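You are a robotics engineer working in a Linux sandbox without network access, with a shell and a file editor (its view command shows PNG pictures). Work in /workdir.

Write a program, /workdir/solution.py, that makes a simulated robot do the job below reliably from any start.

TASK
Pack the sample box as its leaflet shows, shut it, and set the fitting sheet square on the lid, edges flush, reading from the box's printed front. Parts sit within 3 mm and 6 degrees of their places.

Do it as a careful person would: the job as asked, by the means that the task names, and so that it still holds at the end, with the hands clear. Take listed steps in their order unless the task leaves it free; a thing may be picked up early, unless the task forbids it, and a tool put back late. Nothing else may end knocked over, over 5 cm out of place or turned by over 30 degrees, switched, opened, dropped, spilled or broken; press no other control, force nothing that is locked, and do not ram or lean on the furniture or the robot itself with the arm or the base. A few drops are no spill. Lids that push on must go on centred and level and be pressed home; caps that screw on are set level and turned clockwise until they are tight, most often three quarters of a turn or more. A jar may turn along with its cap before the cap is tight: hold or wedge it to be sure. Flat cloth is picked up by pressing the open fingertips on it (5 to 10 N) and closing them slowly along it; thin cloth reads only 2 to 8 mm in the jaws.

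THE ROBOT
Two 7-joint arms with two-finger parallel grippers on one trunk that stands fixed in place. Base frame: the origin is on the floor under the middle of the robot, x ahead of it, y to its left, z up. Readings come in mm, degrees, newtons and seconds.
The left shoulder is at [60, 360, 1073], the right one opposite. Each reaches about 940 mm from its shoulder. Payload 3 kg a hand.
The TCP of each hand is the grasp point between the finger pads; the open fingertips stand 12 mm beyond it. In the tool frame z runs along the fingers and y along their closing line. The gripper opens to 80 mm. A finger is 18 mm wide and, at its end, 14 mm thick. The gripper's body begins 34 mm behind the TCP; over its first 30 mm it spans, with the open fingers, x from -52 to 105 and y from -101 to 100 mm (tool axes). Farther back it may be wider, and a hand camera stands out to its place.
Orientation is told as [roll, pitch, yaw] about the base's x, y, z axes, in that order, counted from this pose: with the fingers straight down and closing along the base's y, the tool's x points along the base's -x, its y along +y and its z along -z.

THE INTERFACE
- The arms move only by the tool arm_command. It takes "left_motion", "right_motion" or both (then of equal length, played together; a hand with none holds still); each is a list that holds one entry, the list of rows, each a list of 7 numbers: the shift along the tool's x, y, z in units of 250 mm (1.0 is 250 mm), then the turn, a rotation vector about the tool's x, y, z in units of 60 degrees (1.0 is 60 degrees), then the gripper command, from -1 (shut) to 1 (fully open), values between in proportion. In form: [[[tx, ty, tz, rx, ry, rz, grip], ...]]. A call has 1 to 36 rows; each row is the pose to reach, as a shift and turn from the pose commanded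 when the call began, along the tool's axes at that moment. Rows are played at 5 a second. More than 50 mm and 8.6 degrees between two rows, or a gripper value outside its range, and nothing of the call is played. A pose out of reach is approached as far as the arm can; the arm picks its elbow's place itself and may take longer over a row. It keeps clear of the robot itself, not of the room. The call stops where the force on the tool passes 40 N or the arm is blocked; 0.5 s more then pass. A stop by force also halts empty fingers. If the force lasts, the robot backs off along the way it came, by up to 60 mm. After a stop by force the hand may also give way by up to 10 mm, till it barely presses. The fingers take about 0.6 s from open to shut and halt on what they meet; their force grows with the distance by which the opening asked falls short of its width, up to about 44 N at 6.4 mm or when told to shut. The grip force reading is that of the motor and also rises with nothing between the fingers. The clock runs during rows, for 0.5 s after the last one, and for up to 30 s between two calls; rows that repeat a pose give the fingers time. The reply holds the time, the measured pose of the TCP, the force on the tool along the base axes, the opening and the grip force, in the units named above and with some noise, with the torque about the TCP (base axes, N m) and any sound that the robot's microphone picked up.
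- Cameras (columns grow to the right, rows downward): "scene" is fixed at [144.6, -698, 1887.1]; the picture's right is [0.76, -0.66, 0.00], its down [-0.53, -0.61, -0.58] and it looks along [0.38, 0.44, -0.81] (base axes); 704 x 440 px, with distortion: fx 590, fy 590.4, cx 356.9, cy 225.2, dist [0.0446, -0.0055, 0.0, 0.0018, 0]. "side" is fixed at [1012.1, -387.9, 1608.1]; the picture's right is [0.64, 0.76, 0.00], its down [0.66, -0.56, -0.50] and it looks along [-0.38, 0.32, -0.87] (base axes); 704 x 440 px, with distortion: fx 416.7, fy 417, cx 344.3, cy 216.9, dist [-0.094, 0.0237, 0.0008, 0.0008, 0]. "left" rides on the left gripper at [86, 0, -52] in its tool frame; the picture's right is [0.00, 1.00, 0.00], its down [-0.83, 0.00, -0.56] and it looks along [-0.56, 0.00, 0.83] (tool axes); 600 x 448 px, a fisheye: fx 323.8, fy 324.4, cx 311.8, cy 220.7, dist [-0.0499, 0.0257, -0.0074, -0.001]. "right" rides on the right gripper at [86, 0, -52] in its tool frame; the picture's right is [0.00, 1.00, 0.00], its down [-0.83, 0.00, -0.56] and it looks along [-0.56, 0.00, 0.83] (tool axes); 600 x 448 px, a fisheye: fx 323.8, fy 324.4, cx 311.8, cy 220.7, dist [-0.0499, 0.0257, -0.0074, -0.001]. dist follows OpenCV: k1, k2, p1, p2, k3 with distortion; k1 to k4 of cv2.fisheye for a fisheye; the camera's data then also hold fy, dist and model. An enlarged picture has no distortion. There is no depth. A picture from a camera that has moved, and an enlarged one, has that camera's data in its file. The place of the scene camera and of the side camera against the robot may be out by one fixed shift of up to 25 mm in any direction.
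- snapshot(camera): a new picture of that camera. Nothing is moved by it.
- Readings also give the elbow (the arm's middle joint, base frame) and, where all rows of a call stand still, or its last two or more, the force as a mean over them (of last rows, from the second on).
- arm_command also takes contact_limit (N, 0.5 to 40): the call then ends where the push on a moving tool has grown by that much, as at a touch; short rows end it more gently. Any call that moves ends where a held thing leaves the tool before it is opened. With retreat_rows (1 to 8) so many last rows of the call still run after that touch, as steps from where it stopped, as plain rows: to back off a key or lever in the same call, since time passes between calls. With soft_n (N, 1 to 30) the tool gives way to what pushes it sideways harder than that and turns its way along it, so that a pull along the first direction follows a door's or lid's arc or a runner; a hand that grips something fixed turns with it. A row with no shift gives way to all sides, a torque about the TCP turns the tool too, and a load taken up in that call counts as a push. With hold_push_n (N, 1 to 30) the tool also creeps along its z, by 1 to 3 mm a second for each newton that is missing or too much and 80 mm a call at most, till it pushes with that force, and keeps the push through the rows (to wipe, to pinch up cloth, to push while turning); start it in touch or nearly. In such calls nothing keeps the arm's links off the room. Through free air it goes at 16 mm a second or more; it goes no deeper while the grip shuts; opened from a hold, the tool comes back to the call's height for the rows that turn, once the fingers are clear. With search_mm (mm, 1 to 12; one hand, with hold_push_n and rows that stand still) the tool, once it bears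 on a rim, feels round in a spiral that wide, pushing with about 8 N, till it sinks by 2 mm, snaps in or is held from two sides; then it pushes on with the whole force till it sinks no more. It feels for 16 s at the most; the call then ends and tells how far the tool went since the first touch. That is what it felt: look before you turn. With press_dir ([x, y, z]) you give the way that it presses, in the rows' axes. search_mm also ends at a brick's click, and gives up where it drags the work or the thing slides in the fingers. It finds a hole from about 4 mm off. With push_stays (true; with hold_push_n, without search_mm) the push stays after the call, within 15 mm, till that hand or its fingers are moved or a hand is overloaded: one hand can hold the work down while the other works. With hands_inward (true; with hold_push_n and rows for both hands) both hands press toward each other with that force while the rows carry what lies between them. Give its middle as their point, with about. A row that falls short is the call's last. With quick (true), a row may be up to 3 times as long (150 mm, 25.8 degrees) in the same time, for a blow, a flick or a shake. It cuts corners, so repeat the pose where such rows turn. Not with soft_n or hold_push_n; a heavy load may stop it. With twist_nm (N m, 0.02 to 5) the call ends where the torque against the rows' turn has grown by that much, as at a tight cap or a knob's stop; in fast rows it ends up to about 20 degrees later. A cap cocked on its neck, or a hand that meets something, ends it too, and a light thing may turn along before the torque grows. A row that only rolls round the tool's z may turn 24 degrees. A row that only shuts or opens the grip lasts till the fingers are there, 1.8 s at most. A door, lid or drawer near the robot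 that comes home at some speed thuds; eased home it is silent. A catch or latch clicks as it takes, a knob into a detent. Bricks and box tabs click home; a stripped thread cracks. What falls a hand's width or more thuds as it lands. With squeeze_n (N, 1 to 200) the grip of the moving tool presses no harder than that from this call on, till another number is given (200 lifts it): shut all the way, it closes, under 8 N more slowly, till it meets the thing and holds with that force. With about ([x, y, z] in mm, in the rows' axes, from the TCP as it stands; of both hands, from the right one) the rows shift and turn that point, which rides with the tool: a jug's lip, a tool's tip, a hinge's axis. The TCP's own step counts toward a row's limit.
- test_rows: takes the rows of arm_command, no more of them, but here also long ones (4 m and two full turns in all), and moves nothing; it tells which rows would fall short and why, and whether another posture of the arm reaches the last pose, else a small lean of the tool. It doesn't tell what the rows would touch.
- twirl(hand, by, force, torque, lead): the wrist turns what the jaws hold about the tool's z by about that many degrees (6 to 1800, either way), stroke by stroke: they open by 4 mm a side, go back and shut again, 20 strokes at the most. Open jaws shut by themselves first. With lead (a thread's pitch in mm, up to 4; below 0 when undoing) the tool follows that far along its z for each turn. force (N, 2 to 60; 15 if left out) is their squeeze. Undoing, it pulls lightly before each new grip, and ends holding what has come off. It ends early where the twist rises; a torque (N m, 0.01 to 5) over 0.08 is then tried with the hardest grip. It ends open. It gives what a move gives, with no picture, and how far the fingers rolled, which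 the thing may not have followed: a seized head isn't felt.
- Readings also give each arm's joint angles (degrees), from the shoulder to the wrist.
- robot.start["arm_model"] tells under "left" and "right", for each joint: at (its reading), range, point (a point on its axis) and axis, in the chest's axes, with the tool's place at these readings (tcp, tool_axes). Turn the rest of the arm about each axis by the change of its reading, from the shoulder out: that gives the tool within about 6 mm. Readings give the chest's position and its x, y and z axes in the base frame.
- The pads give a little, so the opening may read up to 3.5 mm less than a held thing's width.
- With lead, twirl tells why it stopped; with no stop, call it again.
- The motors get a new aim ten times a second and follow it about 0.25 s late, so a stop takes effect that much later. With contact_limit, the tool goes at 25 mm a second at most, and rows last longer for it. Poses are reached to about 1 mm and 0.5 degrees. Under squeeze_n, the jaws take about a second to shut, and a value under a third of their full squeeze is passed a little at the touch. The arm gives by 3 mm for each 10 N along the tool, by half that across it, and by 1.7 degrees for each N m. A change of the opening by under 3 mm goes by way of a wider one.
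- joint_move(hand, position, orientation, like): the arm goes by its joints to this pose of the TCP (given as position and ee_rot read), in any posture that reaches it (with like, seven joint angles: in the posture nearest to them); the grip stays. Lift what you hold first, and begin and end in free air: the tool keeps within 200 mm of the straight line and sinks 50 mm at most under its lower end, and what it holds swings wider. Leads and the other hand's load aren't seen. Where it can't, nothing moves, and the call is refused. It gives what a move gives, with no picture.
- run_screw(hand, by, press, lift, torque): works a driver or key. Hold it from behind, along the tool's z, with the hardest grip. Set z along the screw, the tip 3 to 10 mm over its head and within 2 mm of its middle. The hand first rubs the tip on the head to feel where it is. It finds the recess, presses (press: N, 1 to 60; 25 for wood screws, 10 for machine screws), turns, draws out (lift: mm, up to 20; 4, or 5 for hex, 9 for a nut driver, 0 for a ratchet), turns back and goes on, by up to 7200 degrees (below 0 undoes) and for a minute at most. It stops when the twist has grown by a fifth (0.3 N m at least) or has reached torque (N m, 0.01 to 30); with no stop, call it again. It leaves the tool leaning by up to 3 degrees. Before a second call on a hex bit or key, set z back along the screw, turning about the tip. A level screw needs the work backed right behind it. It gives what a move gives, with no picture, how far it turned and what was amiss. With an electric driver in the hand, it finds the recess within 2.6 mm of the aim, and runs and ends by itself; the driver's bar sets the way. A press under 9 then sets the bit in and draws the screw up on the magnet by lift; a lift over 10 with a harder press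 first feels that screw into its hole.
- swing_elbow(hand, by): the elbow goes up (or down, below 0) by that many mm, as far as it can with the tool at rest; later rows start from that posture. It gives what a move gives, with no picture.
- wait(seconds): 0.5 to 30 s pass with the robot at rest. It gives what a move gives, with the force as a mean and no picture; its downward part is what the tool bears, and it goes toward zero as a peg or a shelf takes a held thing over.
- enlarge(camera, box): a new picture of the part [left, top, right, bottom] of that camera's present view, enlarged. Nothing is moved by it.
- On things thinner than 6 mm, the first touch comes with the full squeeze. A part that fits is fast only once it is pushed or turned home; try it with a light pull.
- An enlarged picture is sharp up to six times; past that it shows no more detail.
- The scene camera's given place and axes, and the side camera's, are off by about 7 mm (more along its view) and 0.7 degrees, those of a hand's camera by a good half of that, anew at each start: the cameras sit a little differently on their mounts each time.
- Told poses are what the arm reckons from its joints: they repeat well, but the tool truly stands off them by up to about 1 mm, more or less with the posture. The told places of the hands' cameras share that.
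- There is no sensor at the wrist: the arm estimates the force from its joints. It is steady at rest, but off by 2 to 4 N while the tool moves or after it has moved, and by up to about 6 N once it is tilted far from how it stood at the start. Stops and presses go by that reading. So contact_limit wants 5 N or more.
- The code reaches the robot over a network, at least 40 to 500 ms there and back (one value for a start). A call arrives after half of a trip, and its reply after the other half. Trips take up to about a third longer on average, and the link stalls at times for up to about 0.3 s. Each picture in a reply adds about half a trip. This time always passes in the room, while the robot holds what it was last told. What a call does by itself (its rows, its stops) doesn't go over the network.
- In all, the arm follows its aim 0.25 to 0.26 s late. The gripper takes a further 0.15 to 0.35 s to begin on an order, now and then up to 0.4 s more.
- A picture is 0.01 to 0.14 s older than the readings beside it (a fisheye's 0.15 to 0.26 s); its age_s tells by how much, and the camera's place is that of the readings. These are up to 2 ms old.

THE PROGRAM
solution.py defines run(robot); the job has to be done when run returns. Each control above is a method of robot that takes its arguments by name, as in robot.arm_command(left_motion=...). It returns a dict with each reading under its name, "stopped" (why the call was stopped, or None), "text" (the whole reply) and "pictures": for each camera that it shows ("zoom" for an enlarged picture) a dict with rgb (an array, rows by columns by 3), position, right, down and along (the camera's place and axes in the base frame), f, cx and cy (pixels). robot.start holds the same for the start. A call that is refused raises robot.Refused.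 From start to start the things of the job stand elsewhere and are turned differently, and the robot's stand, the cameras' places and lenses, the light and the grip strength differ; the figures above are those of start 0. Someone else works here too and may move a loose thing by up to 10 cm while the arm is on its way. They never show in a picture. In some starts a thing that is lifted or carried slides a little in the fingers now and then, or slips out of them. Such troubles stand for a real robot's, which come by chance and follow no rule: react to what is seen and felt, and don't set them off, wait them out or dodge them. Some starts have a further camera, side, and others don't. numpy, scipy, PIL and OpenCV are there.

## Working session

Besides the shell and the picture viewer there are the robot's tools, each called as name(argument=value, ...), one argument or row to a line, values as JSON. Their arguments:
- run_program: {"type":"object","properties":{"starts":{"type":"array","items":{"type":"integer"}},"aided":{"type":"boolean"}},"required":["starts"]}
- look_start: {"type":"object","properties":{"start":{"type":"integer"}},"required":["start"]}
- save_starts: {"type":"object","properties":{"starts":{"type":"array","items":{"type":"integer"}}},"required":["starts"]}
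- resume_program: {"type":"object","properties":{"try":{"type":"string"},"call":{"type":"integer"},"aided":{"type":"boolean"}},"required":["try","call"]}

Start 0 reads:
time_s: 0.0
left_position: [481.6, 56.2, 1017.9]
left_ee_rot: [0.0, 0.0, 0.0]
left_contact_force: [0.0, 0.0, 0.0]
left_moment: [0.0, 0.0, 0.0]
left_gripper_width: 80.0
left_gripper_force: 0.0
left_joint angles: [26.7, -1.2, 9.0, 128.3, 0.2, 52.9, 35.6]
left_elbow: [121.1, 315.0, 1390.9]
right_position: [398.5, -340.5, 991.7]
right_ee_rot: [0.0, 0.0, 0.0]
right_contact_force: [0.0, 0.0, 0.0]
right_moment: [0.0, 0.0, 0.0]
right_gripper_width: 80.0
right_gripper_force: 0.0
right_joint angles: [-0.8, -31.4, 4.4, 161.9, 3.0, 49.5, 0.9]
right_elbow: [-33.9, -352.1, 1386.0]
chest position: [-0.1, 0.0, 1073.1]
chest axes: [[1.0, 0.0004, 0.0], [-0.0004, 1.0, 0.0], [0.0, 0.0, 1.0]]
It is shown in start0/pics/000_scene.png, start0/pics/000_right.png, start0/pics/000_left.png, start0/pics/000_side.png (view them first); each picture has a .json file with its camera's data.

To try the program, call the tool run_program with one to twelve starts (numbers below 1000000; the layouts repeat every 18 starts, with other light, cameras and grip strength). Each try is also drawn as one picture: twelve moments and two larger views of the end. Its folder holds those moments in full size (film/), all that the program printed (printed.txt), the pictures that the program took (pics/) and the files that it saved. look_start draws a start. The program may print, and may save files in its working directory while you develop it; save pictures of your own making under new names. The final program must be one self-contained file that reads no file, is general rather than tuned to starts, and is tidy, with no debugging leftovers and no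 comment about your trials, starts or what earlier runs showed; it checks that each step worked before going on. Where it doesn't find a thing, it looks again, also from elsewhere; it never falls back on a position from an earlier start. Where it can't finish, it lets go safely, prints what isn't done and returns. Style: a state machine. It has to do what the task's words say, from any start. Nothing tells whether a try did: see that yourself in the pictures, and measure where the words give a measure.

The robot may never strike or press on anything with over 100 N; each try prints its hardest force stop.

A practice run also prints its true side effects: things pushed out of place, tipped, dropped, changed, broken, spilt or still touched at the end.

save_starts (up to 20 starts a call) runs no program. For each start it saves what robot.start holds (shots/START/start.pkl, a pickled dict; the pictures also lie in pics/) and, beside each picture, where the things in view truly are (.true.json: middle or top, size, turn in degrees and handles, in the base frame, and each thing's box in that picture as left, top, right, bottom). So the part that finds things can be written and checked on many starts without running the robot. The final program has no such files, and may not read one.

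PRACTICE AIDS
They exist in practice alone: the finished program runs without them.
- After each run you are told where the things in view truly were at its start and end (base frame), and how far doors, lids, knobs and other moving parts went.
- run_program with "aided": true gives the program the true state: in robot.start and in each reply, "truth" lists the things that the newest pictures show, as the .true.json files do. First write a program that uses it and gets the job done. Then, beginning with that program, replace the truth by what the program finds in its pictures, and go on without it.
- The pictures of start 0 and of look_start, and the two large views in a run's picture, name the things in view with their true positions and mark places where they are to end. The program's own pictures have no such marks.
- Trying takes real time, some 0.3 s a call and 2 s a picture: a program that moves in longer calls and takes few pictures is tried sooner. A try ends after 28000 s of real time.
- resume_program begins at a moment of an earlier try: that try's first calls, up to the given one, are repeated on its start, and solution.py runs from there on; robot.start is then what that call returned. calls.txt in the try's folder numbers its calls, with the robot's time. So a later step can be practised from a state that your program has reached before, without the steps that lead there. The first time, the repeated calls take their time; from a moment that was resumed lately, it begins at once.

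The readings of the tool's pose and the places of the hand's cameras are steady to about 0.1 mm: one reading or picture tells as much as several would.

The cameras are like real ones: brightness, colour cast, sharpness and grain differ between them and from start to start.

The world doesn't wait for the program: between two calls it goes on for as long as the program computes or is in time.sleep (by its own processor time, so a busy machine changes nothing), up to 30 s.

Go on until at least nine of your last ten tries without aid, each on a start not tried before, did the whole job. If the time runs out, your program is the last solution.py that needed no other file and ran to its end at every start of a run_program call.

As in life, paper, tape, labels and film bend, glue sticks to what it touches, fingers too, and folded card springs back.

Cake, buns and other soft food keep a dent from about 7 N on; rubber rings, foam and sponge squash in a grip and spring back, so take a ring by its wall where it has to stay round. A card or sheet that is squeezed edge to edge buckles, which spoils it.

```bash
cd /workdir; ls -laR . | head -60; nproc; free -g; python3 -c "import cv2, numpy, scipy, PIL; print(cv2.__version__, numpy.__version__, scipy.__version__, PIL.__version__)"; python3 --version
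```

```text
.:
total 16
drwxr-xr-x  4 agent agent 4096 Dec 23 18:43 .
drwxr-xr-x 22 root  root  4096 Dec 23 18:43 ..
drwxr-xr-x  2 agent agent 4096 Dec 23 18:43 pics
drwxr-xr-x  3 agent agent 4096 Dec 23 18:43 start0

./pics:
total 8
drwxr-xr-x 2 agent agent 4096 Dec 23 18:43 .
drwxr-xr-x 4 agent agent 4096 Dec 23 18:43 ..

./start0:
total 12
drwxr-xr-x 3 agent agent 4096 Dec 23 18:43 .
drwxr-xr-x 4 agent agent 4096 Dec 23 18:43 ..
drwxr-xr-x 2 agent agent 4096 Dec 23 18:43 pics

./start0/pics:
total 1680
drwxr-xr-x 2 agent agent   4096 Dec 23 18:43 .
drwxr-xr-x 3 agent agent   4096 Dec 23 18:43 ..
-rw-r--r-- 1 agent agent    268 Jan  1  1970 000_left.json
-rw-r--r-- 1 agent agent 383033 Jan  1  1970 000_left.png
-rw-r--r-- 1 agent agent    270 Jan  1  1970 000_right.json
-rw-r--r-- 1 agent agent 354926 Jan  1  1970 000_right.png
-rw-r--r-- 1 agent agent    270 Jan  1  1970 000_scene.json
-rw-r--r-- 1 agent agent 459362 Jan  1  1970 000_scene.png
-rw-r--r-- 1 agent agent    273 Jan  1  1970 000_side.json
-rw-r--r-- 1 agent agent 490796 Jan  1  1970 000_side.png
2
               total        used        free      shared  buff/cache   available
Mem:               3           0           3           0           0           3
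Swap:              0           0           0
4.12.0 2.3.5 1.16.1 12.3.0
Python 3.13.15
```

View /workdir/start0/pics/000_scene.png

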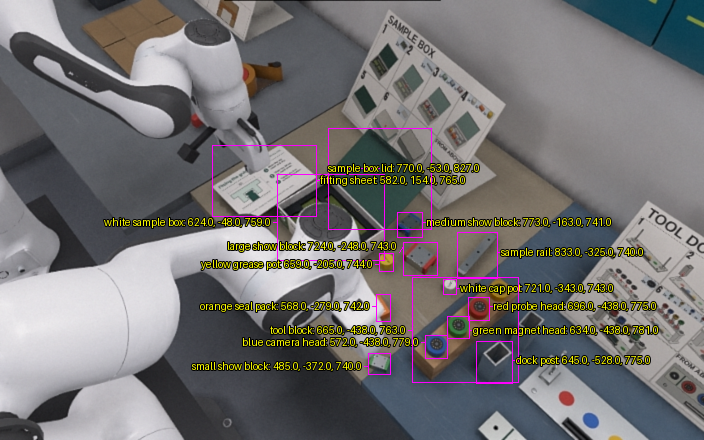

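View /workdir/start0/pics/000_right.png

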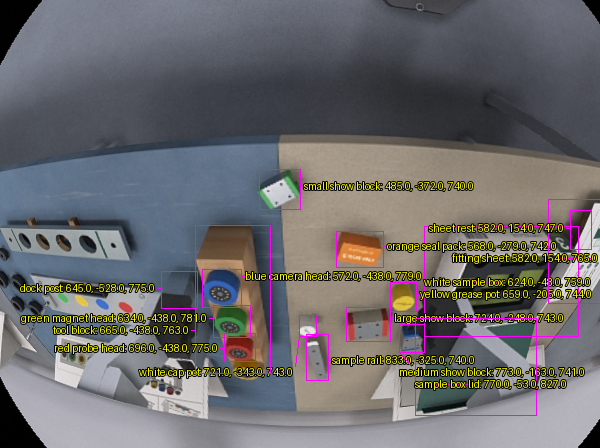

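View /workdir/start0/pics/000_left.png

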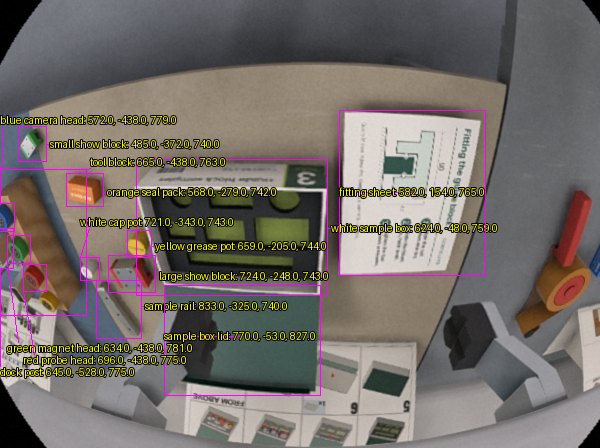

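View /workdir/start0/pics/000_side.png

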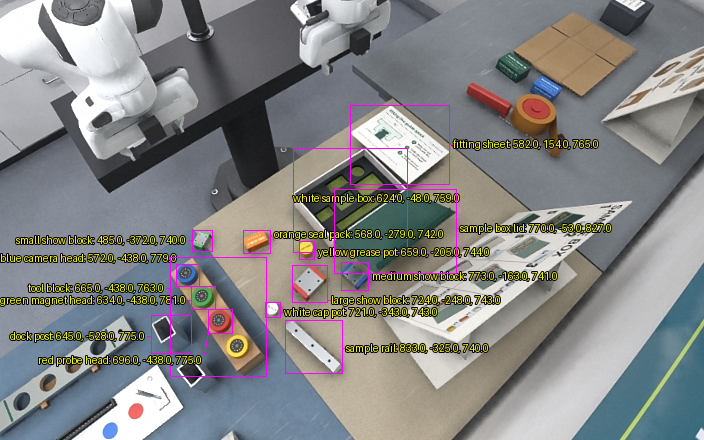

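save_starts(
  starts=[0,1,2,3,4,5,6,7,8,9,10,11,12,13,14,15,16,17],
)

```text
shots/0: start.pkl, pics/000_scene.true.json, pics/000_right.true.json, pics/000_left.true.json, pics/000_side.true.json
shots/1: start.pkl, pics/000_scene.true.json, pics/000_right.true.json, pics/000_left.true.json, pics/000_side.true.json
shots/2: start.pkl, pics/000_scene.true.json, pics/000_right.true.json, pics/000_left.true.json, pics/000_side.true.json
shots/3: start.pkl, pics/000_scene.true.json, pics/000_right.true.json, pics/000_left.true.json, pics/000_side.true.json
shots/4: start.pkl, pics/000_scene.true.json, pics/000_right.true.json, pics/000_left.true.json, pics/000_side.true.json
shots/5: start.pkl, pics/000_scene.true.json, pics/000_right.true.json, pics/000_left.true.json, pics/000_side.true.json
shots/6: start.pkl, pics/000_scene.true.json, pics/000_right.true.json, pics/000_left.true.json, pics/000_side.true.json
shots/7: start.pkl, pics/000_scene.true.json, pics/000_right.true.json, pics/000_left.true.json, pics/000_side.true.json
shots/8: start.pkl, pics/000_scene.true.json, pics/000_right.true.json, pics/000_left.true.json, pics/000_side.true.json
shots/9: start.pkl, pics/000_scene.true.json, pics/000_right.true.json, pics/000_left.true.json, pics/000_side.true.json
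shots/10: start.pkl, pics/000_scene.true.json, pics/000_right.true.json, pics/000_left.true.json, pics/000_side.true.json
shots/11: start.pkl, pics/000_scene.true.json, pics/000_right.true.json, pics/000_left.true.json, pics/000_side.true.json
shots/12: start.pkl, pics/000_scene.true.json, pics/000_right.true.json, pics/000_left.true.json, pics/000_side.true.json
shots/13: start.pkl, pics/000_scene.true.json, pics/000_right.true.json, pics/000_left.true.json, pics/000_side.true.json
shots/14: start.pkl, pics/000_scene.true.json, pics/000_right.true.json, pics/000_left.true.json, pics/000_side.true.json
shots/15: start.pkl, pics/000_scene.true.json, pics/000_right.true.json, pics/000_left.true.json, pics/000_side.true.json
shots/16: start.pkl, pics/000_scene.true.json, pics/000_right.true.json, pics/000_left.true.json, pics/000_side.true.json
shots/17: start.pkl, pics/000_scene.true.json, pics/000_right.true.json, pics/000_left.true.json, pics/000_side.true.json
```

```bash
cd /workdir; cat start0/pics/*.json; ls -R shots | head -40
```

```text
{"position": [395.7, 56.2, 1070.2], "right": [-0.0012, 1.0, 0.0001], "down": [0.8269, 0.001, 0.5624], "along": [0.5624, 0.0008, -0.8269], "f": 323.8, "cx": 311.8, "cy": 220.7, "fy": 324.4, "dist": [-0.0499, 0.0257, -0.0074, -0.001], "model": "fisheye", "age_s": 0.182}{"position": [312.6, -340.7, 1042.8], "right": [-0.0017, 1.0, -0.0001], "down": [0.827, 0.0014, 0.5622], "along": [0.5622, 0.0008, -0.827], "f": 323.8, "cx": 311.8, "cy": 220.7, "fy": 324.4, "dist": [-0.0499, 0.0257, -0.0074, -0.001], "model": "fisheye", "age_s": 0.239}{"position": [144.6, -698.0, 1887.1], "right": [0.755, -0.6557, 0.0], "down": [-0.5334, -0.6142, -0.5815], "along": [0.3813, 0.4391, -0.8135], "f": 590.0, "cx": 356.9, "cy": 225.2, "fy": 590.4, "dist":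 [0.0446, -0.0055, 0.0, 0.0018, 0], "model": "radial", "age_s": 0.05}{"position": [1012.1, -387.9, 1608.1], "right": [0.6444, 0.7647, 0.0], "down": [0.6633, -0.559, -0.4976], "along": [-0.3805, 0.3206, -0.8674], "f": 416.7, "cx": 344.3, "cy": 216.9, "fy": 417.0, "dist": [-0.094, 0.0237, 0.0008, 0.0008, 0], "model": "radial", "age_s": 0.044}shots:
0
1
10
11
12
13
14
15
16
17
2
3
4
5
6
7
8
9

shots/0:
pics
start.pkl

shots/0/pics:
000_left.json
000_left.png
000_left.true.json
000_right.json
000_right.png
000_right.true.json
000_scene.json
000_scene.png
000_scene.true.json
000_side.json
000_side.png
000_side.true.json

shots/1:
pics
```

```bash
cd /workdir; cat shots/0/pics/000_side.true.json; echo; cat shots/0/pics/000_left.true.json; python3 -c "
import pickle
d=pickle.load(open('shots/0/start.pkl','rb'))
for k,v in d.items():
    if k=='pictures':
        for c,p in v.items(): print(c,{a:(b if a!='rgb' else b.shape) for a,b in p.items()})
    else: print(k,v)
"
```

```text
{"time_s": 0.0, "things": [{"name": "white sample box", "centre": [624.0, -48.0, 759.0], "size": [214.0, 152.0, 58.0], "yaw": -92.0, "tilt": 0, "foot_top_z": [730.0, 788.0], "box": [293, 148, 407, 252]}, {"name": "sample rail", "centre": [833.0, -325.0, 740.0], "size": [140.0, 20.0, 20.0], "yaw": 9.0, "tilt": 0, "foot_top_z": [730.0, 750.0], "box": [285, 320, 342, 373]}, {"name": "large show block", "centre": [724.0, -248.0, 743.0], "size": [62.0, 44.0, 26.0], "yaw": -82.0, "tilt": 0, "foot_top_z": [730.0, 756.0], "box": [292, 265, 327, 302]}, {"name": "medium show block", "centre": [773.0, -163.0, 741.0], "size": [50.0, 34.0, 23.0], "yaw": -173.0, "tilt": 0, "foot_top_z": [730.0, 753.0], "box": [341, 262, 368, 290]}, {"name": "small show block", "centre": [485.0, -372.0, 740.0], "size": [38.0, 26.0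, 20.0], "yaw": 119.0, "tilt": 0, "foot_top_z": [730.0, 750.0], "box": [192, 230, 212, 251]}, {"name": "yellow grease pot", "centre": [659.0, -205.0, 744.0], "size": [32.0, 32.0, 28.0], "yaw": -100.0, "tilt": 0, "foot_top_z": [730.0, 758.0], "box": [299, 241, 314, 259]}, {"name": "white cap pot", "centre": [721.0, -343.0, 743.0], "size": [26.0, 26.0, 26.0], "yaw": -163.0, "tilt": 0, "foot_top_z": [730.0, 756.0], "box": [265, 302, 280, 317]}, {"name": "orange seal pack", "centre": [568.0, -279.0, 742.0], "size": [50.0, 28.0, 24.0], "yaw": -103.0, "tilt": 0, "foot_top_z": [730.0, 754.0], "box": [243, 230, 270, 253]}, {"name": "fitting sheet", "centre": [582.0, 154.0, 765.0], "size": [210.0, 148.0, 1.0], "yaw": 1.0, "tilt": 0, "foot_top_z": [765.0, 766.0], "box": [350, 105, 449, 184]}, {"name": "blue camera head", "centre": [572.0, -438.0, 779.0], "size": [40.0, 40.0, 74.0], "yaw": -90.0, "tilt": 0, "foot_top_z": [742.0, 816.0], "box": [176, 264, 199, 286]}, {"name": "sheet rest", "centre": [582.0, 154.0, 747.0], "size": [85.0, 145.0, 35.0], "yaw": -83.0, "tilt": 0, "foot_top_z": [730.0, 765.0]}, {"name": "green magnet head", "centre": [634.0, -438.0, 781.0], "size": [40.0, 40.0, 70.0], "yaw": -90.0, "tilt": 0, "foot_top_z": [746.0, 816.0], "box": [191, 286, 215, 309]}, {"name": "sample box lid", "centre": [770.0, -53.0, 827.0], "handles": [[830.0, -55.0, 862.0]], "moves": "turns", "axis": [0.03, 1.0, 0.0], "pivot": [700.0, -50.0, 788.0], "now": 150.0, "shut_open": [0.0, 150.0], "box": [334, 189, 456, 273]}, {"name": "tool block", "centre": [665.0, -438.0, 763.0], "size": [54.0, 250.0, 66.0], "yaw": -90.0, "tilt": 0, "foot_top_z": [730.0, 796.0], "box": [170, 257, 266, 376]}, {"name": "red probe head", "centre": [696.0, -438.0, 775.0], "size": [40.0, 40.0, 81.0], "yaw": -90.0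, "tilt": 0, "foot_top_z": [735.0, 816.0], "box": [208, 309, 232, 333]}, {"name": "dock post", "centre": [645.0, -528.0, 775.0], "size": [32.0, 44.0, 90.0], "yaw": -94.0, "tilt": 0, "foot_top_z": [730.0, 820.0], "box": [151, 315, 191, 353]}]}
{"time_s": 0.0, "things": [{"name": "white sample box", "centre": [624.0, -48.0, 759.0], "size": [214.0, 152.0, 58.0], "yaw": -92.0, "tilt": 0, "foot_top_z": [730.0, 788.0], "box": [136, 159, 327, 295]}, {"name": "sample rail", "centre": [833.0, -325.0, 740.0], "size": [140.0, 20.0, 20.0], "yaw": 9.0, "tilt": 0, "foot_top_z": [730.0, 750.0], "box": [96, 280, 141, 338]}, {"name": "large show block", "centre": [724.0, -248.0, 743.0], "size": [62.0, 44.0, 26.0], "yaw": -82.0, "tilt": 0, "foot_top_z": [730.0, 756.0], "box": [108, 255, 155, 292]}, {"name": "medium show block", "centre": [773.0, -163.0, 741.0], "size": [50.0, 34.0, 23.0], "yaw": -173.0, "tilt": 0, "foot_top_z": [730.0, 753.0]}, {"name": "small show block", "centre": [485.0, -372.0, 740.0], "size": [38.0, 26.0, 20.0], "yaw": 119.0, "tilt": 0, "foot_top_z": [730.0, 750.0], "box": [18, 126, 46, 161]}, {"name": "yellow grease pot", "centre": [659.0, -205.0, 744.0], "size": [32.0, 32.0, 28.0], "yaw": -100.0, "tilt": 0, "foot_top_z": [730.0, 758.0], "box": [127, 230, 151, 257]}, {"name": "white cap pot", "centre": [721.0, -343.0, 743.0], "size": [26.0, 26.0, 26.0], "yaw": -163.0, "tilt": 0, "foot_top_z": [730.0, 756.0], "box": [80, 257, 99, 280]}, {"name": "orange seal pack", "centre": [568.0, -279.0, 742.0], "size": [50.0, 28.0, 24.0], "yaw": -103.0, "tilt": 0, "foot_top_z": [730.0, 754.0], "box": [66, 173, 103, 206]}, {"name": "fitting sheet", "centre": [582.0, 154.0, 765.0], "size": [210.0, 148.0, 1.0], "yaw": 1.0, "tilt": 0, "foot_top_z": [765.0, 766.0], "box": [339, 110, 485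, 275]}, {"name": "blue camera head", "centre": [572.0, -438.0, 779.0], "size": [40.0, 40.0, 74.0], "yaw": -90.0, "tilt": 0, "foot_top_z": [742.0, 816.0], "box": [-8, 203, 14, 231]}, {"name": "sheet rest", "centre": [582.0, 154.0, 747.0], "size": [85.0, 145.0, 35.0], "yaw": -83.0, "tilt": 0, "foot_top_z": [730.0, 765.0]}, {"name": "green magnet head", "centre": [634.0, -438.0, 781.0], "size": [40.0, 40.0, 70.0], "yaw": -90.0, "tilt": 0, "foot_top_z": [746.0, 816.0], "box": [7, 235, 30, 263]}, {"name": "sample box lid", "centre": [770.0, -53.0, 827.0], "handles": [[830.0, -55.0, 862.0]], "moves": "turns", "axis": [0.03, 1.0, 0.0], "pivot": [700.0, -50.0, 788.0], "now": 150.0, "shut_open": [0.0, 150.0], "box": [164, 285, 320, 395]}, {"name": "tool block", "centre": [665.0, -438.0, 763.0], "size": [54.0, 250.0, 66.0], "yaw": -90.0, "tilt": 0, "foot_top_z": [730.0, 796.0], "box": [-7, 169, 86, 315]}, {"name": "red probe head", "centre": [696.0, -438.0, 775.0], "size": [40.0, 40.0, 81.0], "yaw": -90.0, "tilt": 0, "foot_top_z": [735.0, 816.0], "box": [23, 264, 46, 291]}, {"name": "dock post", "centre": [645.0, -528.0, 775.0], "size": [32.0, 44.0, 90.0], "yaw": -94.0, "tilt": 0, "foot_top_z": [730.0, 820.0], "box": [-15, 228, 13, 268]}]}stopped None
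text time_s: 0.0
left_position: [481.6, 56.2, 1017.9]
left_ee_rot: [0.0, 0.0, 0.0]
left_contact_force: [0.0, 0.0, 0.0]
left_moment: [0.0, 0.0, 0.0]
left_gripper_width: 80.0
left_gripper_force: 0.0
left_joint angles: [26.7, -1.2, 9.0, 128.3, 0.2, 52.9, 35.6]
left_elbow: [121.1, 315.0, 1390.9]
right_position: [398.5, -340.5, 991.7]
right_ee_rot: [0.0, 0.0, 0.0]
right_contact_force: [0.0, 0.0, 0.0]
right_moment: [0.0, 0.0, 0.0]
right_gripper_width: 80.0
right_gripper_force: 0.0
right_joint angles: [-0.8, -31.4, 4.4, 161.9, 3.0, 49.5, 0.9]
right_elbow: [-33.9, -352.1, 1386.0]
chest position: [-0.1, 0.0, 1073.1]
chest axes: [[1.0, 0.0004, 0.0], [-0.0004, 1.0, 0.0], [0.0, 0.0, 1.0]]
time_s 0.0
left_position [481.6, 56.2, 1017.9]
left_ee_rot [0.0, 0.0, 0.0]
left_contact_force [0.0, 0.0, 0.0]
left_moment [0.0, 0.0, 0.0]
left_gripper_width 80.0
left_gripper_force 0.0
left_joint angles [26.7, -1.2, 9.0, 128.3, 0.2, 52.9, 35.6]
left_elbow [121.1, 315.0, 1390.9]
right_position [398.5, -340.5, 991.7]
right_ee_rot [0.0, 0.0, 0.0]
right_contact_force [0.0, 0.0, 0.0]
right_moment [0.0, 0.0, 0.0]
right_gripper_width 80.0
right_gripper_force 0.0
right_joint angles [-0.8, -31.4, 4.4, 161.9, 3.0, 49.5, 0.9]
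right_elbow [-33.9, -352.1, 1386.0]
chest position [-0.1, 0.0, 1073.1]
chest axes [[1.0, 0.0004, 0.0], [-0.0004, 1.0, 0.0], [0.0, 0.0, 1.0]]
scene {'position': array([ 144.6, -698. , 1887.1]), 'right': array([ 0.755 , -0.6557,  0.    ]), 'down': array([-0.5334, -0.6142, -0.5815]), 'along': array([ 0.3813,  0.4391, -0.8135]), 'f': 590.0, 'cx': 356.9, 'cy': 225.2, 'fy': 590.4, 'dist': array([ 0.0446, -0.0055,  0.    ,  0.0018,  0.    ]), 'model': 'radial', 'age_s': 0.05, 'rgb': (440, 704, 3)}
right {'position': array([ 312.6, -340.7, 1042.8]), 'right': array([-1.7e-03,  1.0e+00, -1.0e-04]), 'down': array([0.827 , 0.0014, 0.5622]), 'along': array([ 5.622e-01,  8.000e-04, -8.270e-01]), 'f': 323.8, 'cx': 311.8, 'cy': 220.7, 'fy': 324.4, 'dist': array([-0.0499,  0.0257, -0.0074, -0.001 ]), 'model': 'fisheye', 'age_s': 0.239, 'rgb': (448, 600, 3)}
left {'position': array([ 395.7,   56.2, 1070.2]), 'right': array([-1.2e-03,  1.0e+00,  1.0e-04]), 'down': array([0.8269, 0.001 , 0.5624]), 'along': array([ 5.624e-01,  8.000e-04, -8.269e-01]), 'f': 323.8, 'cx': 311.8, 'cy': 220.7, 'fy': 324.4, 'dist': array([-0.0499,  0.0257, -0.0074, -0.001 ]), 'model': 'fisheye', 'age_s': 0.182, 'rgb': (448, 600, 3)}
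side {'position': array([1012.1, -387.9, 1608.1]), 'right': array([0.6444, 0.7647, 0.    ]), 'down': array([ 0.6633, -0.559 , -0.4976]), 'along': array([-0.3805,  0.3206, -0.8674]), 'f': 416.7, 'cx': 344.3, 'cy': 216.9, 'fy': 417.0, 'dist': array([-0.094 ,  0.0237,  0.0008,  0.0008,  0.    ]), 'model': 'radial', 'age_s': 0.044, 'rgb': (440, 704, 3)}
arm_model {'left': {'at': [26.73, -1.2, 9.02, 128.26, 0.22, 52.95, 35.62], 'range': [[-164.0, 164.0], [-99.0, 99.0], [-164.0, 164.0], [6.0, 174.0], [-164.0, 164.0], [-33.0, 179.0], [-209.0, 119.0]], 'point': [[60.0, 360.0, 0.0], [60.0, 360.0, 0.0], [54.1, 363.0, 315.9], [121.0, 314.8, 317.6], [410.4, 107.2, 152.0], [410.4, 107.2, 152.0], [481.9, 56.0, 44.9]], 'axis': [[0.0, 0.0, -1.0], [0.4498, 0.8931, 0.0], [0.0187, -0.0094, -0.9998], [0.5842, 0.8116, 0.0033], [-0.6487, 0.4645, 0.6029], [0.5824, 0.8129, 0.0002], [0.0002, -0.0004, 1.0]], 'slides': [False, False, False, False, False, False, False], 'tcp': [481.9, 56.0, -55.1], 'tool_axes': [[-1.0, -0.0001, 0.0002], [-0.0001, 1.0, 0.0004], [-0.0002, 0.0004, -1.0]]}, 'right': {'at': [-0.83, -31.44, 4.37, 161.92, 3.03, 49.53, 0.92], 'range': [[-164.0, 164.0], [-99.0, 99.0], [-164.0, 164.0], [6.0, 174.0], [-164.0, 164.0], [-33.0, 179.0], [-209.0, 119.0]], 'point': [[60.0, -360.0, 0.0], [60.0, -360.0, 0.0], [-104.8, -357.6, 269.6], [-34.6, -352.3, 312.5], [310.8, -342.3, 125.7], [310.8, -342.3, 125.7], [398.7, -340.8, 18.6]], 'axis': [[0.0, 0.0, 1.0], [0.0144, 0.9999, 0.0], [-0.5216, 0.0075, 0.8532], [-0.0506, 0.9979, -0.0398], [0.7601, 0.0127, -0.6496], [-0.0164, 0.9999, 0.0004], [-0.0007, 0.0004, -1.0]], 'slides': [False, False, False, False, False, False, False], 'tcp': [398.6, -340.8, -81.4], 'tool_axes': [[-1.0, -0.0004, 0.0007], [-0.0004, 1.0, 0.0004], [-0.0007, 0.0004, -1.0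]]}}
```

View /workdir/shots/0/pics/000_scene.png

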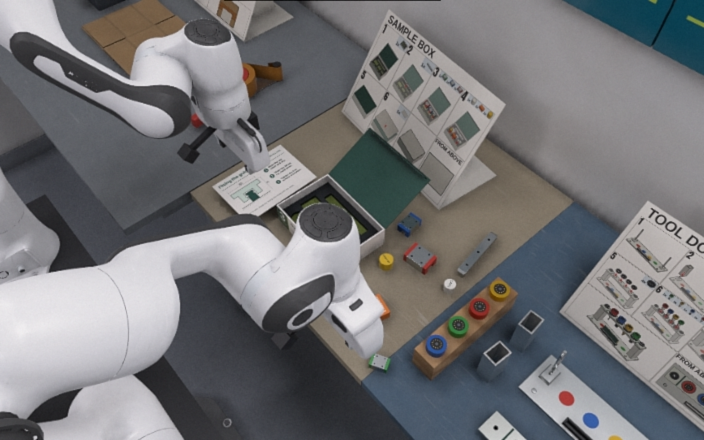

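```bash
cd /workdir; mkdir -p tools; cat > tools/truth.py <<'E'
import json,glob,pickle
def truth(s):
    T={}
    for f in glob.glob(f'/workdir/shots/{s}/pics/*.true.json'):
        for t in json.load(open(f))['things']:
            T.setdefault(t['name'],t)
    return T
def start(s): return pickle.load(open(f'/workdir/shots/{s}/start.pkl','rb'))
E
python3 -c "
import sys; sys.path.insert(0,'tools')
from truth import *
for s in range(18):
    T=truth(s); d=start(s)
    print('--- start',s,d['left_position'],d['right_position'],d['chest position'],list(d['pictures']))
    for n,t in sorted(T.items()):
        print('   %-22s'%n,t['centre'],t.get('size'),t.get('yaw'),t.get('pivot',''),t.get('now',''))
" | head -150
python3 -c "
import cv2,numpy as np
ims=[cv2.imread(f'shots/{s}/pics/000_scene.png') for s in range(18)]
print([i.shape for i in ims])
for k in range(3):
    a=ims[k*6:k*6+6]
    cv2.imwrite(f'/tmp/m{k}.png',np.vstack([np.hstack(a[i*2:i*2+2]) for i in range(3)]))
"
```

```text
--- start 0 [481.6, 56.2, 1017.9] [398.5, -340.5, 991.7] [-0.1, 0.0, 1073.1] ['scene', 'right', 'left', 'side']
   blue camera head       [572.0, -438.0, 779.0] [40.0, 40.0, 74.0] -90.0  
   dock post              [645.0, -528.0, 775.0] [32.0, 44.0, 90.0] -94.0  
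   fitting sheet          [582.0, 154.0, 765.0] [210.0, 148.0, 1.0] 1.0  
   green magnet head      [634.0, -438.0, 781.0] [40.0, 40.0, 70.0] -90.0  
   large show block       [724.0, -248.0, 743.0] [62.0, 44.0, 26.0] -82.0  
   medium show block      [773.0, -163.0, 741.0] [50.0, 34.0, 23.0] -173.0  
   orange seal pack       [568.0, -279.0, 742.0] [50.0, 28.0, 24.0] -103.0  
   red probe head         [696.0, -438.0, 775.0] [40.0, 40.0, 81.0] -90.0  
   sample box lid         [770.0, -53.0, 827.0] None None [700.0, -50.0, 788.0] 150.0
   sample rail            [833.0, -325.0, 740.0] [140.0, 20.0, 20.0] 9.0  
   sheet rest             [582.0, 154.0, 747.0] [85.0, 145.0, 35.0] -83.0  
   small show block       [485.0, -372.0, 740.0] [38.0, 26.0, 20.0] 119.0  
   tool block             [665.0, -438.0, 763.0] [54.0, 250.0, 66.0] -90.0  
   white cap pot          [721.0, -343.0, 743.0] [26.0, 26.0, 26.0] -163.0  
   white sample box       [624.0, -48.0, 759.0] [214.0, 152.0, 58.0] -92.0  
   yellow grease pot      [659.0, -205.0, 744.0] [32.0, 32.0, 28.0] -100.0  
--- start 1 [573.2, 292.0, 1054.4] [471.9, -217.0, 1065.9] [-0.1, -0.1, 1072.9] ['scene', 'right', 'left', 'side']
   blue camera head       [622.0, -288.0, 779.0] [40.0, 40.0, 74.0] -90.0  
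   dock post              [695.0, -378.0, 775.0] [32.0, 44.0, 90.0] -94.0  
   fitting sheet          [708.0, 332.0, 765.0] [210.0, 148.0, 1.0] 11.0  
   green magnet head      [684.0, -288.0, 781.0] [40.0, 40.0, 70.0] -90.0  
   large show block       [767.0, -83.0, 743.0] [62.0, 44.0, 26.0] 97.0  
   medium show block      [537.0, -218.0, 741.0] [50.0, 34.0, 23.0] -39.0  
   orange seal pack       [620.0, -106.0, 742.0] [50.0, 28.0, 24.0] -91.0  
   red probe head         [746.0, -288.0, 775.0] [40.0, 40.0, 81.0] -90.0  
   sample box lid         [828.0, 64.0, 827.0] None None [759.0, 76.0, 788.0] 150.0
   sample rail            [829.0, -166.0, 740.0] [140.0, 20.0, 20.0] 175.0  
   sheet rest             [708.0, 332.0, 747.0] [85.0, 145.0, 35.0] -73.0  
   small show block       [673.0, -137.0, 740.0] [38.0, 26.0, 20.0] 61.0  
   tool block             [715.0, -288.0, 763.0] [54.0, 250.0, 66.0] -90.0  
   white cap pot          [843.0, -217.0, 743.0] [26.0, 26.0, 26.0] 149.0  
   white sample box       [684.0, 89.0, 759.0] [214.0, 152.0, 58.0] -100.0  
   yellow grease pot      [536.0, -56.0, 744.0] [32.0, 32.0, 28.0] 30.0  
--- start 2 [680.4, 149.7, 1064.0] [557.0, -381.8, 1048.4] [-0.2, 0.0, 1073.2] ['scene', 'right', 'left', 'side']
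   blue camera head       [572.0, -388.0, 779.0] [40.0, 40.0, 74.0] -90.0  
   dock post              [645.0, -478.0, 775.0] [32.0, 44.0, 90.0] -94.0  
   fitting sheet          [708.0, 239.0, 765.0] [210.0, 148.0, 1.0] -26.0  
   green magnet head      [634.0, -388.0, 781.0] [40.0, 40.0, 70.0] -90.0  
   large show block       [669.0, -236.0, 743.0] [62.0, 44.0, 26.0] -90.0  
   medium show block      [574.0, -249.0, 741.0] [50.0, 34.0, 23.0] 75.0  
   orange seal pack       [563.0, -176.0, 742.0] [50.0, 28.0, 24.0] -110.0  
   red probe head         [696.0, -388.0, 775.0] [40.0, 40.0, 81.0] -90.0  
   sample box lid         [788.0, -28.0, 827.0] None None [718.0, -19.0, 788.0] 150.0
   sample rail            [800.0, -215.0, 740.0] [140.0, 20.0, 20.0] -48.0  
   small show block       [673.0, -314.0, 740.0] [38.0, 26.0, 20.0] -111.0  
   tool block             [665.0, -388.0, 763.0] [54.0, 250.0, 66.0] -90.0  
   white cap pot          [467.0, -138.0, 743.0] [26.0, 26.0, 26.0] -177.0  
   white sample box       [643.0, -8.0, 759.0] [214.0, 152.0, 58.0] -98.0  
   yellow grease pot      [486.0, 23.0, 744.0] [32.0, 32.0, 28.0] 130.0  
   yellow nozzle head     [758.0, -388.0, 776.0] [40.0, 40.0, 80.0] -90.0  
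--- start 3 [510.4, 171.3, 999.4] [549.0, -250.7, 1010.3] [0.0, -0.0, 1073.0] ['scene', 'right', 'left', 'side']
   blue camera head       [572.0, -438.0, 779.0] [40.0, 40.0, 74.0] -90.0  
   fitting sheet          [750.0, 175.0, 765.0] [210.0, 148.0, 1.0] -3.0  
   green magnet head      [634.0, -438.0, 781.0] [40.0, 40.0, 70.0] -90.0  
   large show block       [655.0, -207.0, 743.0] [62.0, 44.0, 26.0] -68.0  
   medium show block      [628.0, -340.0, 741.0] [50.0, 34.0, 23.0] 100.0  
   orange seal pack       [557.0, -210.0, 742.0] [50.0, 28.0, 24.0] -161.0  
   red probe head         [696.0, -438.0, 775.0] [40.0, 40.0, 81.0] -90.0  
   sample box lid         [725.0, -38.0, 827.0] None None [655.0, -36.0, 788.0] 150.0
   sample rail            [772.0, -231.0, 740.0] [140.0, 20.0, 20.0] -19.0  
   sheet rest             [750.0, 175.0, 747.0] [85.0, 145.0, 35.0] -87.0  
   small show block       [767.0, 10.0, 740.0] [38.0, 26.0, 20.0] 89.0  
   tool block             [665.0, -438.0, 763.0] [54.0, 250.0, 66.0] -90.0  
   white cap pot          [507.0, -377.0, 743.0] [26.0, 26.0, 26.0] 55.0  
   white sample box       [579.0, -33.0, 759.0] [214.0, 152.0, 58.0] -92.0  
   yellow grease pot      [482.0, -233.0, 744.0] [32.0, 32.0, 28.0] -100.0  
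   yellow nozzle head     [758.0, -438.0, 776.0] [40.0, 40.0, 80.0] -90.0  
--- start 4 [578.7, 95.3, 984.6] [526.8, -300.4, 1034.2] [0.0, 0.0, 1072.9] ['scene', 'right', 'left', 'side']
   blue camera head       [572.0, -438.0, 779.0] [40.0, 40.0, 74.0] -90.0  
   fitting sheet          [660.0, 163.0, 765.0] [210.0, 148.0, 1.0] 5.0  
   green magnet head      [634.0, -438.0, 781.0] [40.0, 40.0, 70.0] -90.0  
   large show block       [708.0, -214.0, 743.0] [62.0, 44.0, 26.0] -62.0  
   medium show block      [492.0, -217.0, 741.0] [50.0, 34.0, 23.0] 134.0  
   orange seal pack       [563.0, -263.0, 742.0] [50.0, 28.0, 24.0] -98.0  
   red probe head         [696.0, -438.0, 775.0] [40.0, 40.0, 81.0] -90.0  
   sample box lid         [731.0, -56.0, 827.0] None None [661.0, -53.0, 788.0] 150.0
   sample rail            [812.0, -141.0, 740.0] [140.0, 20.0, 20.0] -111.0  
   sheet rest             [660.0, 163.0, 747.0] [85.0, 145.0, 35.0] -79.0  
   small show block       [809.0, -305.0, 740.0] [38.0, 26.0, 20.0] -28.0  
   tool block             [665.0, -438.0, 763.0] [54.0, 250.0, 66.0] -90.0  
   white cap pot          [657.0, -304.0, 743.0] [26.0, 26.0, 26.0] -178.0  
   white sample box       [585.0, -50.0, 759.0] [214.0, 152.0, 58.0] -93.0  
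   yellow grease pot      [652.0, -363.0, 744.0] [32.0, 32.0, 28.0] 39.0  
   yellow nozzle head     [758.0, -438.0, 776.0] [40.0, 40.0, 80.0] -90.0  
--- start 5 [550.2, 20.9, 1031.1] [431.1, -354.6, 998.6] [0.2, 0.2, 1073.0] ['scene', 'right', 'left', 'side']
   blue camera head       [572.0, -488.0, 779.0] [40.0, 40.0, 74.0] -90.0  
   dock post              [645.0, -578.0, 775.0] [32.0, 44.0, 90.0] -94.0  
   fitting sheet          [617.0, 108.0, 765.0] [210.0, 148.0, 1.0] -5.0  
   green magnet head      [634.0, -488.0, 781.0] [40.0, 40.0, 70.0] -90.0  
   large show block       [523.0, -403.0, 743.0] [62.0, 44.0, 26.0] 91.0  
   medium show block      [656.0, -305.0, 741.0] [50.0, 34.0, 23.0] -19.0  
   orange seal pack       [586.0, -296.0, 742.0] [50.0, 28.0, 24.0] -74.0  
   red probe head         [696.0, -488.0, 775.0] [40.0, 40.0, 81.0] -90.0  
   sample box lid         [740.0, -108.0, 827.0] None None [670.0, -111.0, 788.0] 150.0
   sample rail            [746.0, -264.0, 740.0] [140.0, 20.0, 20.0] -101.0  
   sheet rest             [617.0, 108.0, 747.0] [85.0, 145.0, 35.0] -89.0  
   small show block       [835.0, -162.0, 740.0] [38.0, 26.0, 20.0] -90.0  
   tool block             [665.0, -488.0, 763.0] [54.0, 250.0, 66.0] -90.0  
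   white cap pot          [513.0, -329.0, 743.0] [26.0, 26.0, 26.0] 43.0  
   white sample box       [594.0, -115.0, 759.0] [214.0, 152.0, 58.0] -87.0  
   yellow grease pot      [839.0, -401.0, 744.0] [32.0, 32.0, 28.0] 160.0  
--- start 6 [646.8, 114.0, 1031.9] [494.1, -368.0, 1060.8] [0.0, -0.1, 1073.0] ['scene', 'right', 'left', 'side']
   blue camera head       [572.0, -438.0, 779.0] [40.0, 40.0, 74.0] -90.0  
   dock post              [645.0, -528.0, 775.0] [32.0, 44.0, 90.0] -94.0  
   fitting sheet          [600.0, 154.0, 765.0] [210.0, 148.0, 1.0] 1.0  
   green magnet head      [634.0, -438.0, 781.0] [40.0, 40.0, 70.0] -90.0  
   large show block       [637.0, -219.0, 743.0] [62.0, 44.0, 26.0] 55.0  
   medium show block      [777.0, -99.0, 741.0] [50.0, 34.0, 23.0] -148.0  
   orange seal pack       [484.0, -138.0, 742.0] [50.0, 28.0, 24.0] -115.0  
   red probe head         [696.0, -438.0, 775.0] [40.0, 40.0, 81.0] -90.0  
   sample box lid         [767.0, -55.0, 827.0] None None [697.0, -54.0, 788.0] 150.0
   sample rail            [830.0, -331.0, 740.0] [140.0, 20.0, 20.0] -44.0  
   sheet rest             [600.0, 154.0, 747.0] [85.0, 145.0, 35.0] -83.0  
   small show block       [680.0, -318.0, 740.0] [38.0, 26.0, 20.0] -113.0  
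   tool block             [665.0, -438.0, 763.0] [54.0, 250.0, 66.0] -90.0  
   white cap pot          [487.0, -339.0, 743.0] [26.0, 26.0, 26.0] 72.0  
   white sample box       [621.0, -54.0, 759.0] [214.0, 152.0, 58.0] -91.0  
   yellow grease pot      [484.0, -215.0, 744.0] [32.0, 32.0, 28.0] 28.0  
--- start 7 [681.6, 142.4, 1066.0] [478.2, -275.5, 1084.2] [-0.3, -0.2, 1073.2] ['scene', 'right', 'left', 'side']
   blue camera head       [572.0, -438.0, 779.0] [40.0, 40.0, 74.0] -90.0  
   dock post              [645.0, -528.0, 775.0] [32.0, 44.0, 90.0] -94.0  
   fitting sheet          [726.0, 159.0, 765.0] [210.0, 148.0, 1.0] -6.0  
   green magnet head      [634.0, -438.0, 781.0] [40.0, 40.0, 70.0] -90.0  
   large show block       [758.0, -136.0, 743.0] [62.0, 44.0, 26.0] 132.0  
   medium show block      [497.0, -338.0, 741.0] [50.0, 34.0, 23.0] 147.0  
   orange seal pack       [524.0, -247.0, 742.0] [50.0, 28.0, 24.0] 21.0  
   red probe head         [696.0, -438.0, 775.0] [40.0, 40.0, 81.0] -90.0  
   sample box lid         [722.0, -73.0, 827.0] None None [652.0, -76.0, 788.0] 150.0
   sample rail            [842.0, -341.0, 740.0] [140.0, 20.0, 20.0] -137.0  
   sheet rest             [726.0, 159.0, 747.0] [85.0, 145.0, 35.0] -90.0  
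   small show block       [730.0, -273.0, 740.0] [38.0, 26.0, 20.0] -91.0  
   tool block             [665.0, -438.0, 763.0] [54.0, 250.0, 66.0] -90.0  
   white cap pot          [570.0, -375.0, 743.0] [26.0, 26.0, 26.0] 40.0  
   white sample box       [576.0, -79.0, 759.0] [214.0, 152.0, 58.0] -88.0  
   yellow grease pot      [647.0, -291.0, 744.0] [32.0, 32.0, 28.0] 23.0  
--- start 8 [628.7, 171.5, 1006.8] [595.0, -303.0, 1065.6] [0.1, -0.1, 1073.0] ['scene', 'right', 'left', 'side']
   blue camera head       [572.0, -438.0, 779.0] [40.0, 40.0, 74.0] -90.0  
   fitting sheet          [659.0, 192.0, 765.0] [210.0, 148.0, 1.0] 5.0  
   green magnet head      [634.0, -438.0, 781.0] [40.0, 40.0, 70.0] -90.0  
   large show block       [716.0, -212.0, 743.0] [62.0, 44.0, 26.0] -67.0  
   medium show block      [510.0, -344.0, 741.0] [50.0, 34.0, 23.0] 4.0  
   orange seal pack       [569.0, -259.0, 742.0] [50.0, 28.0, 24.0] 96.0  
   red probe head         [696.0, -438.0, 775.0] [40.0, 40.0, 81.0] -90.0  
   sample box lid         [766.0, -13.0, 827.0] None None [696.0, -22.0, 788.0] 150.0
   sample rail            [794.0, -274.0, 740.0] [140.0, 20.0, 20.0] 100.0  
   sheet rest             [659.0, 192.0, 747.0] [85.0, 145.0, 35.0] -79.0  
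   small show block       [621.0, -208.0, 740.0] [38.0, 26.0, 20.0] 87.0  
   tool block             [665.0, -438.0, 763.0] [54.0, 250.0, 66.0] -90.0  
   white cap pot          [637.0, -328.0, 743.0] [26.0, 26.0, 26.0] 80.0  
[(440, 704, 3), (440, 704, 3), (440, 704, 3), (440, 704, 3), (440, 704, 3), (440, 704, 3), (440, 704, 3), (440, 704, 3), (440, 704, 3), (440, 704, 3), (440, 704, 3), (440, 704, 3), (440, 704, 3), (440, 704, 3), (440, 704, 3), (440, 704, 3), (440, 704, 3), (440, 704, 3)]Exception ignored on flushing sys.stdout:
BrokenPipeError: [Errno 32] Broken pipe
```

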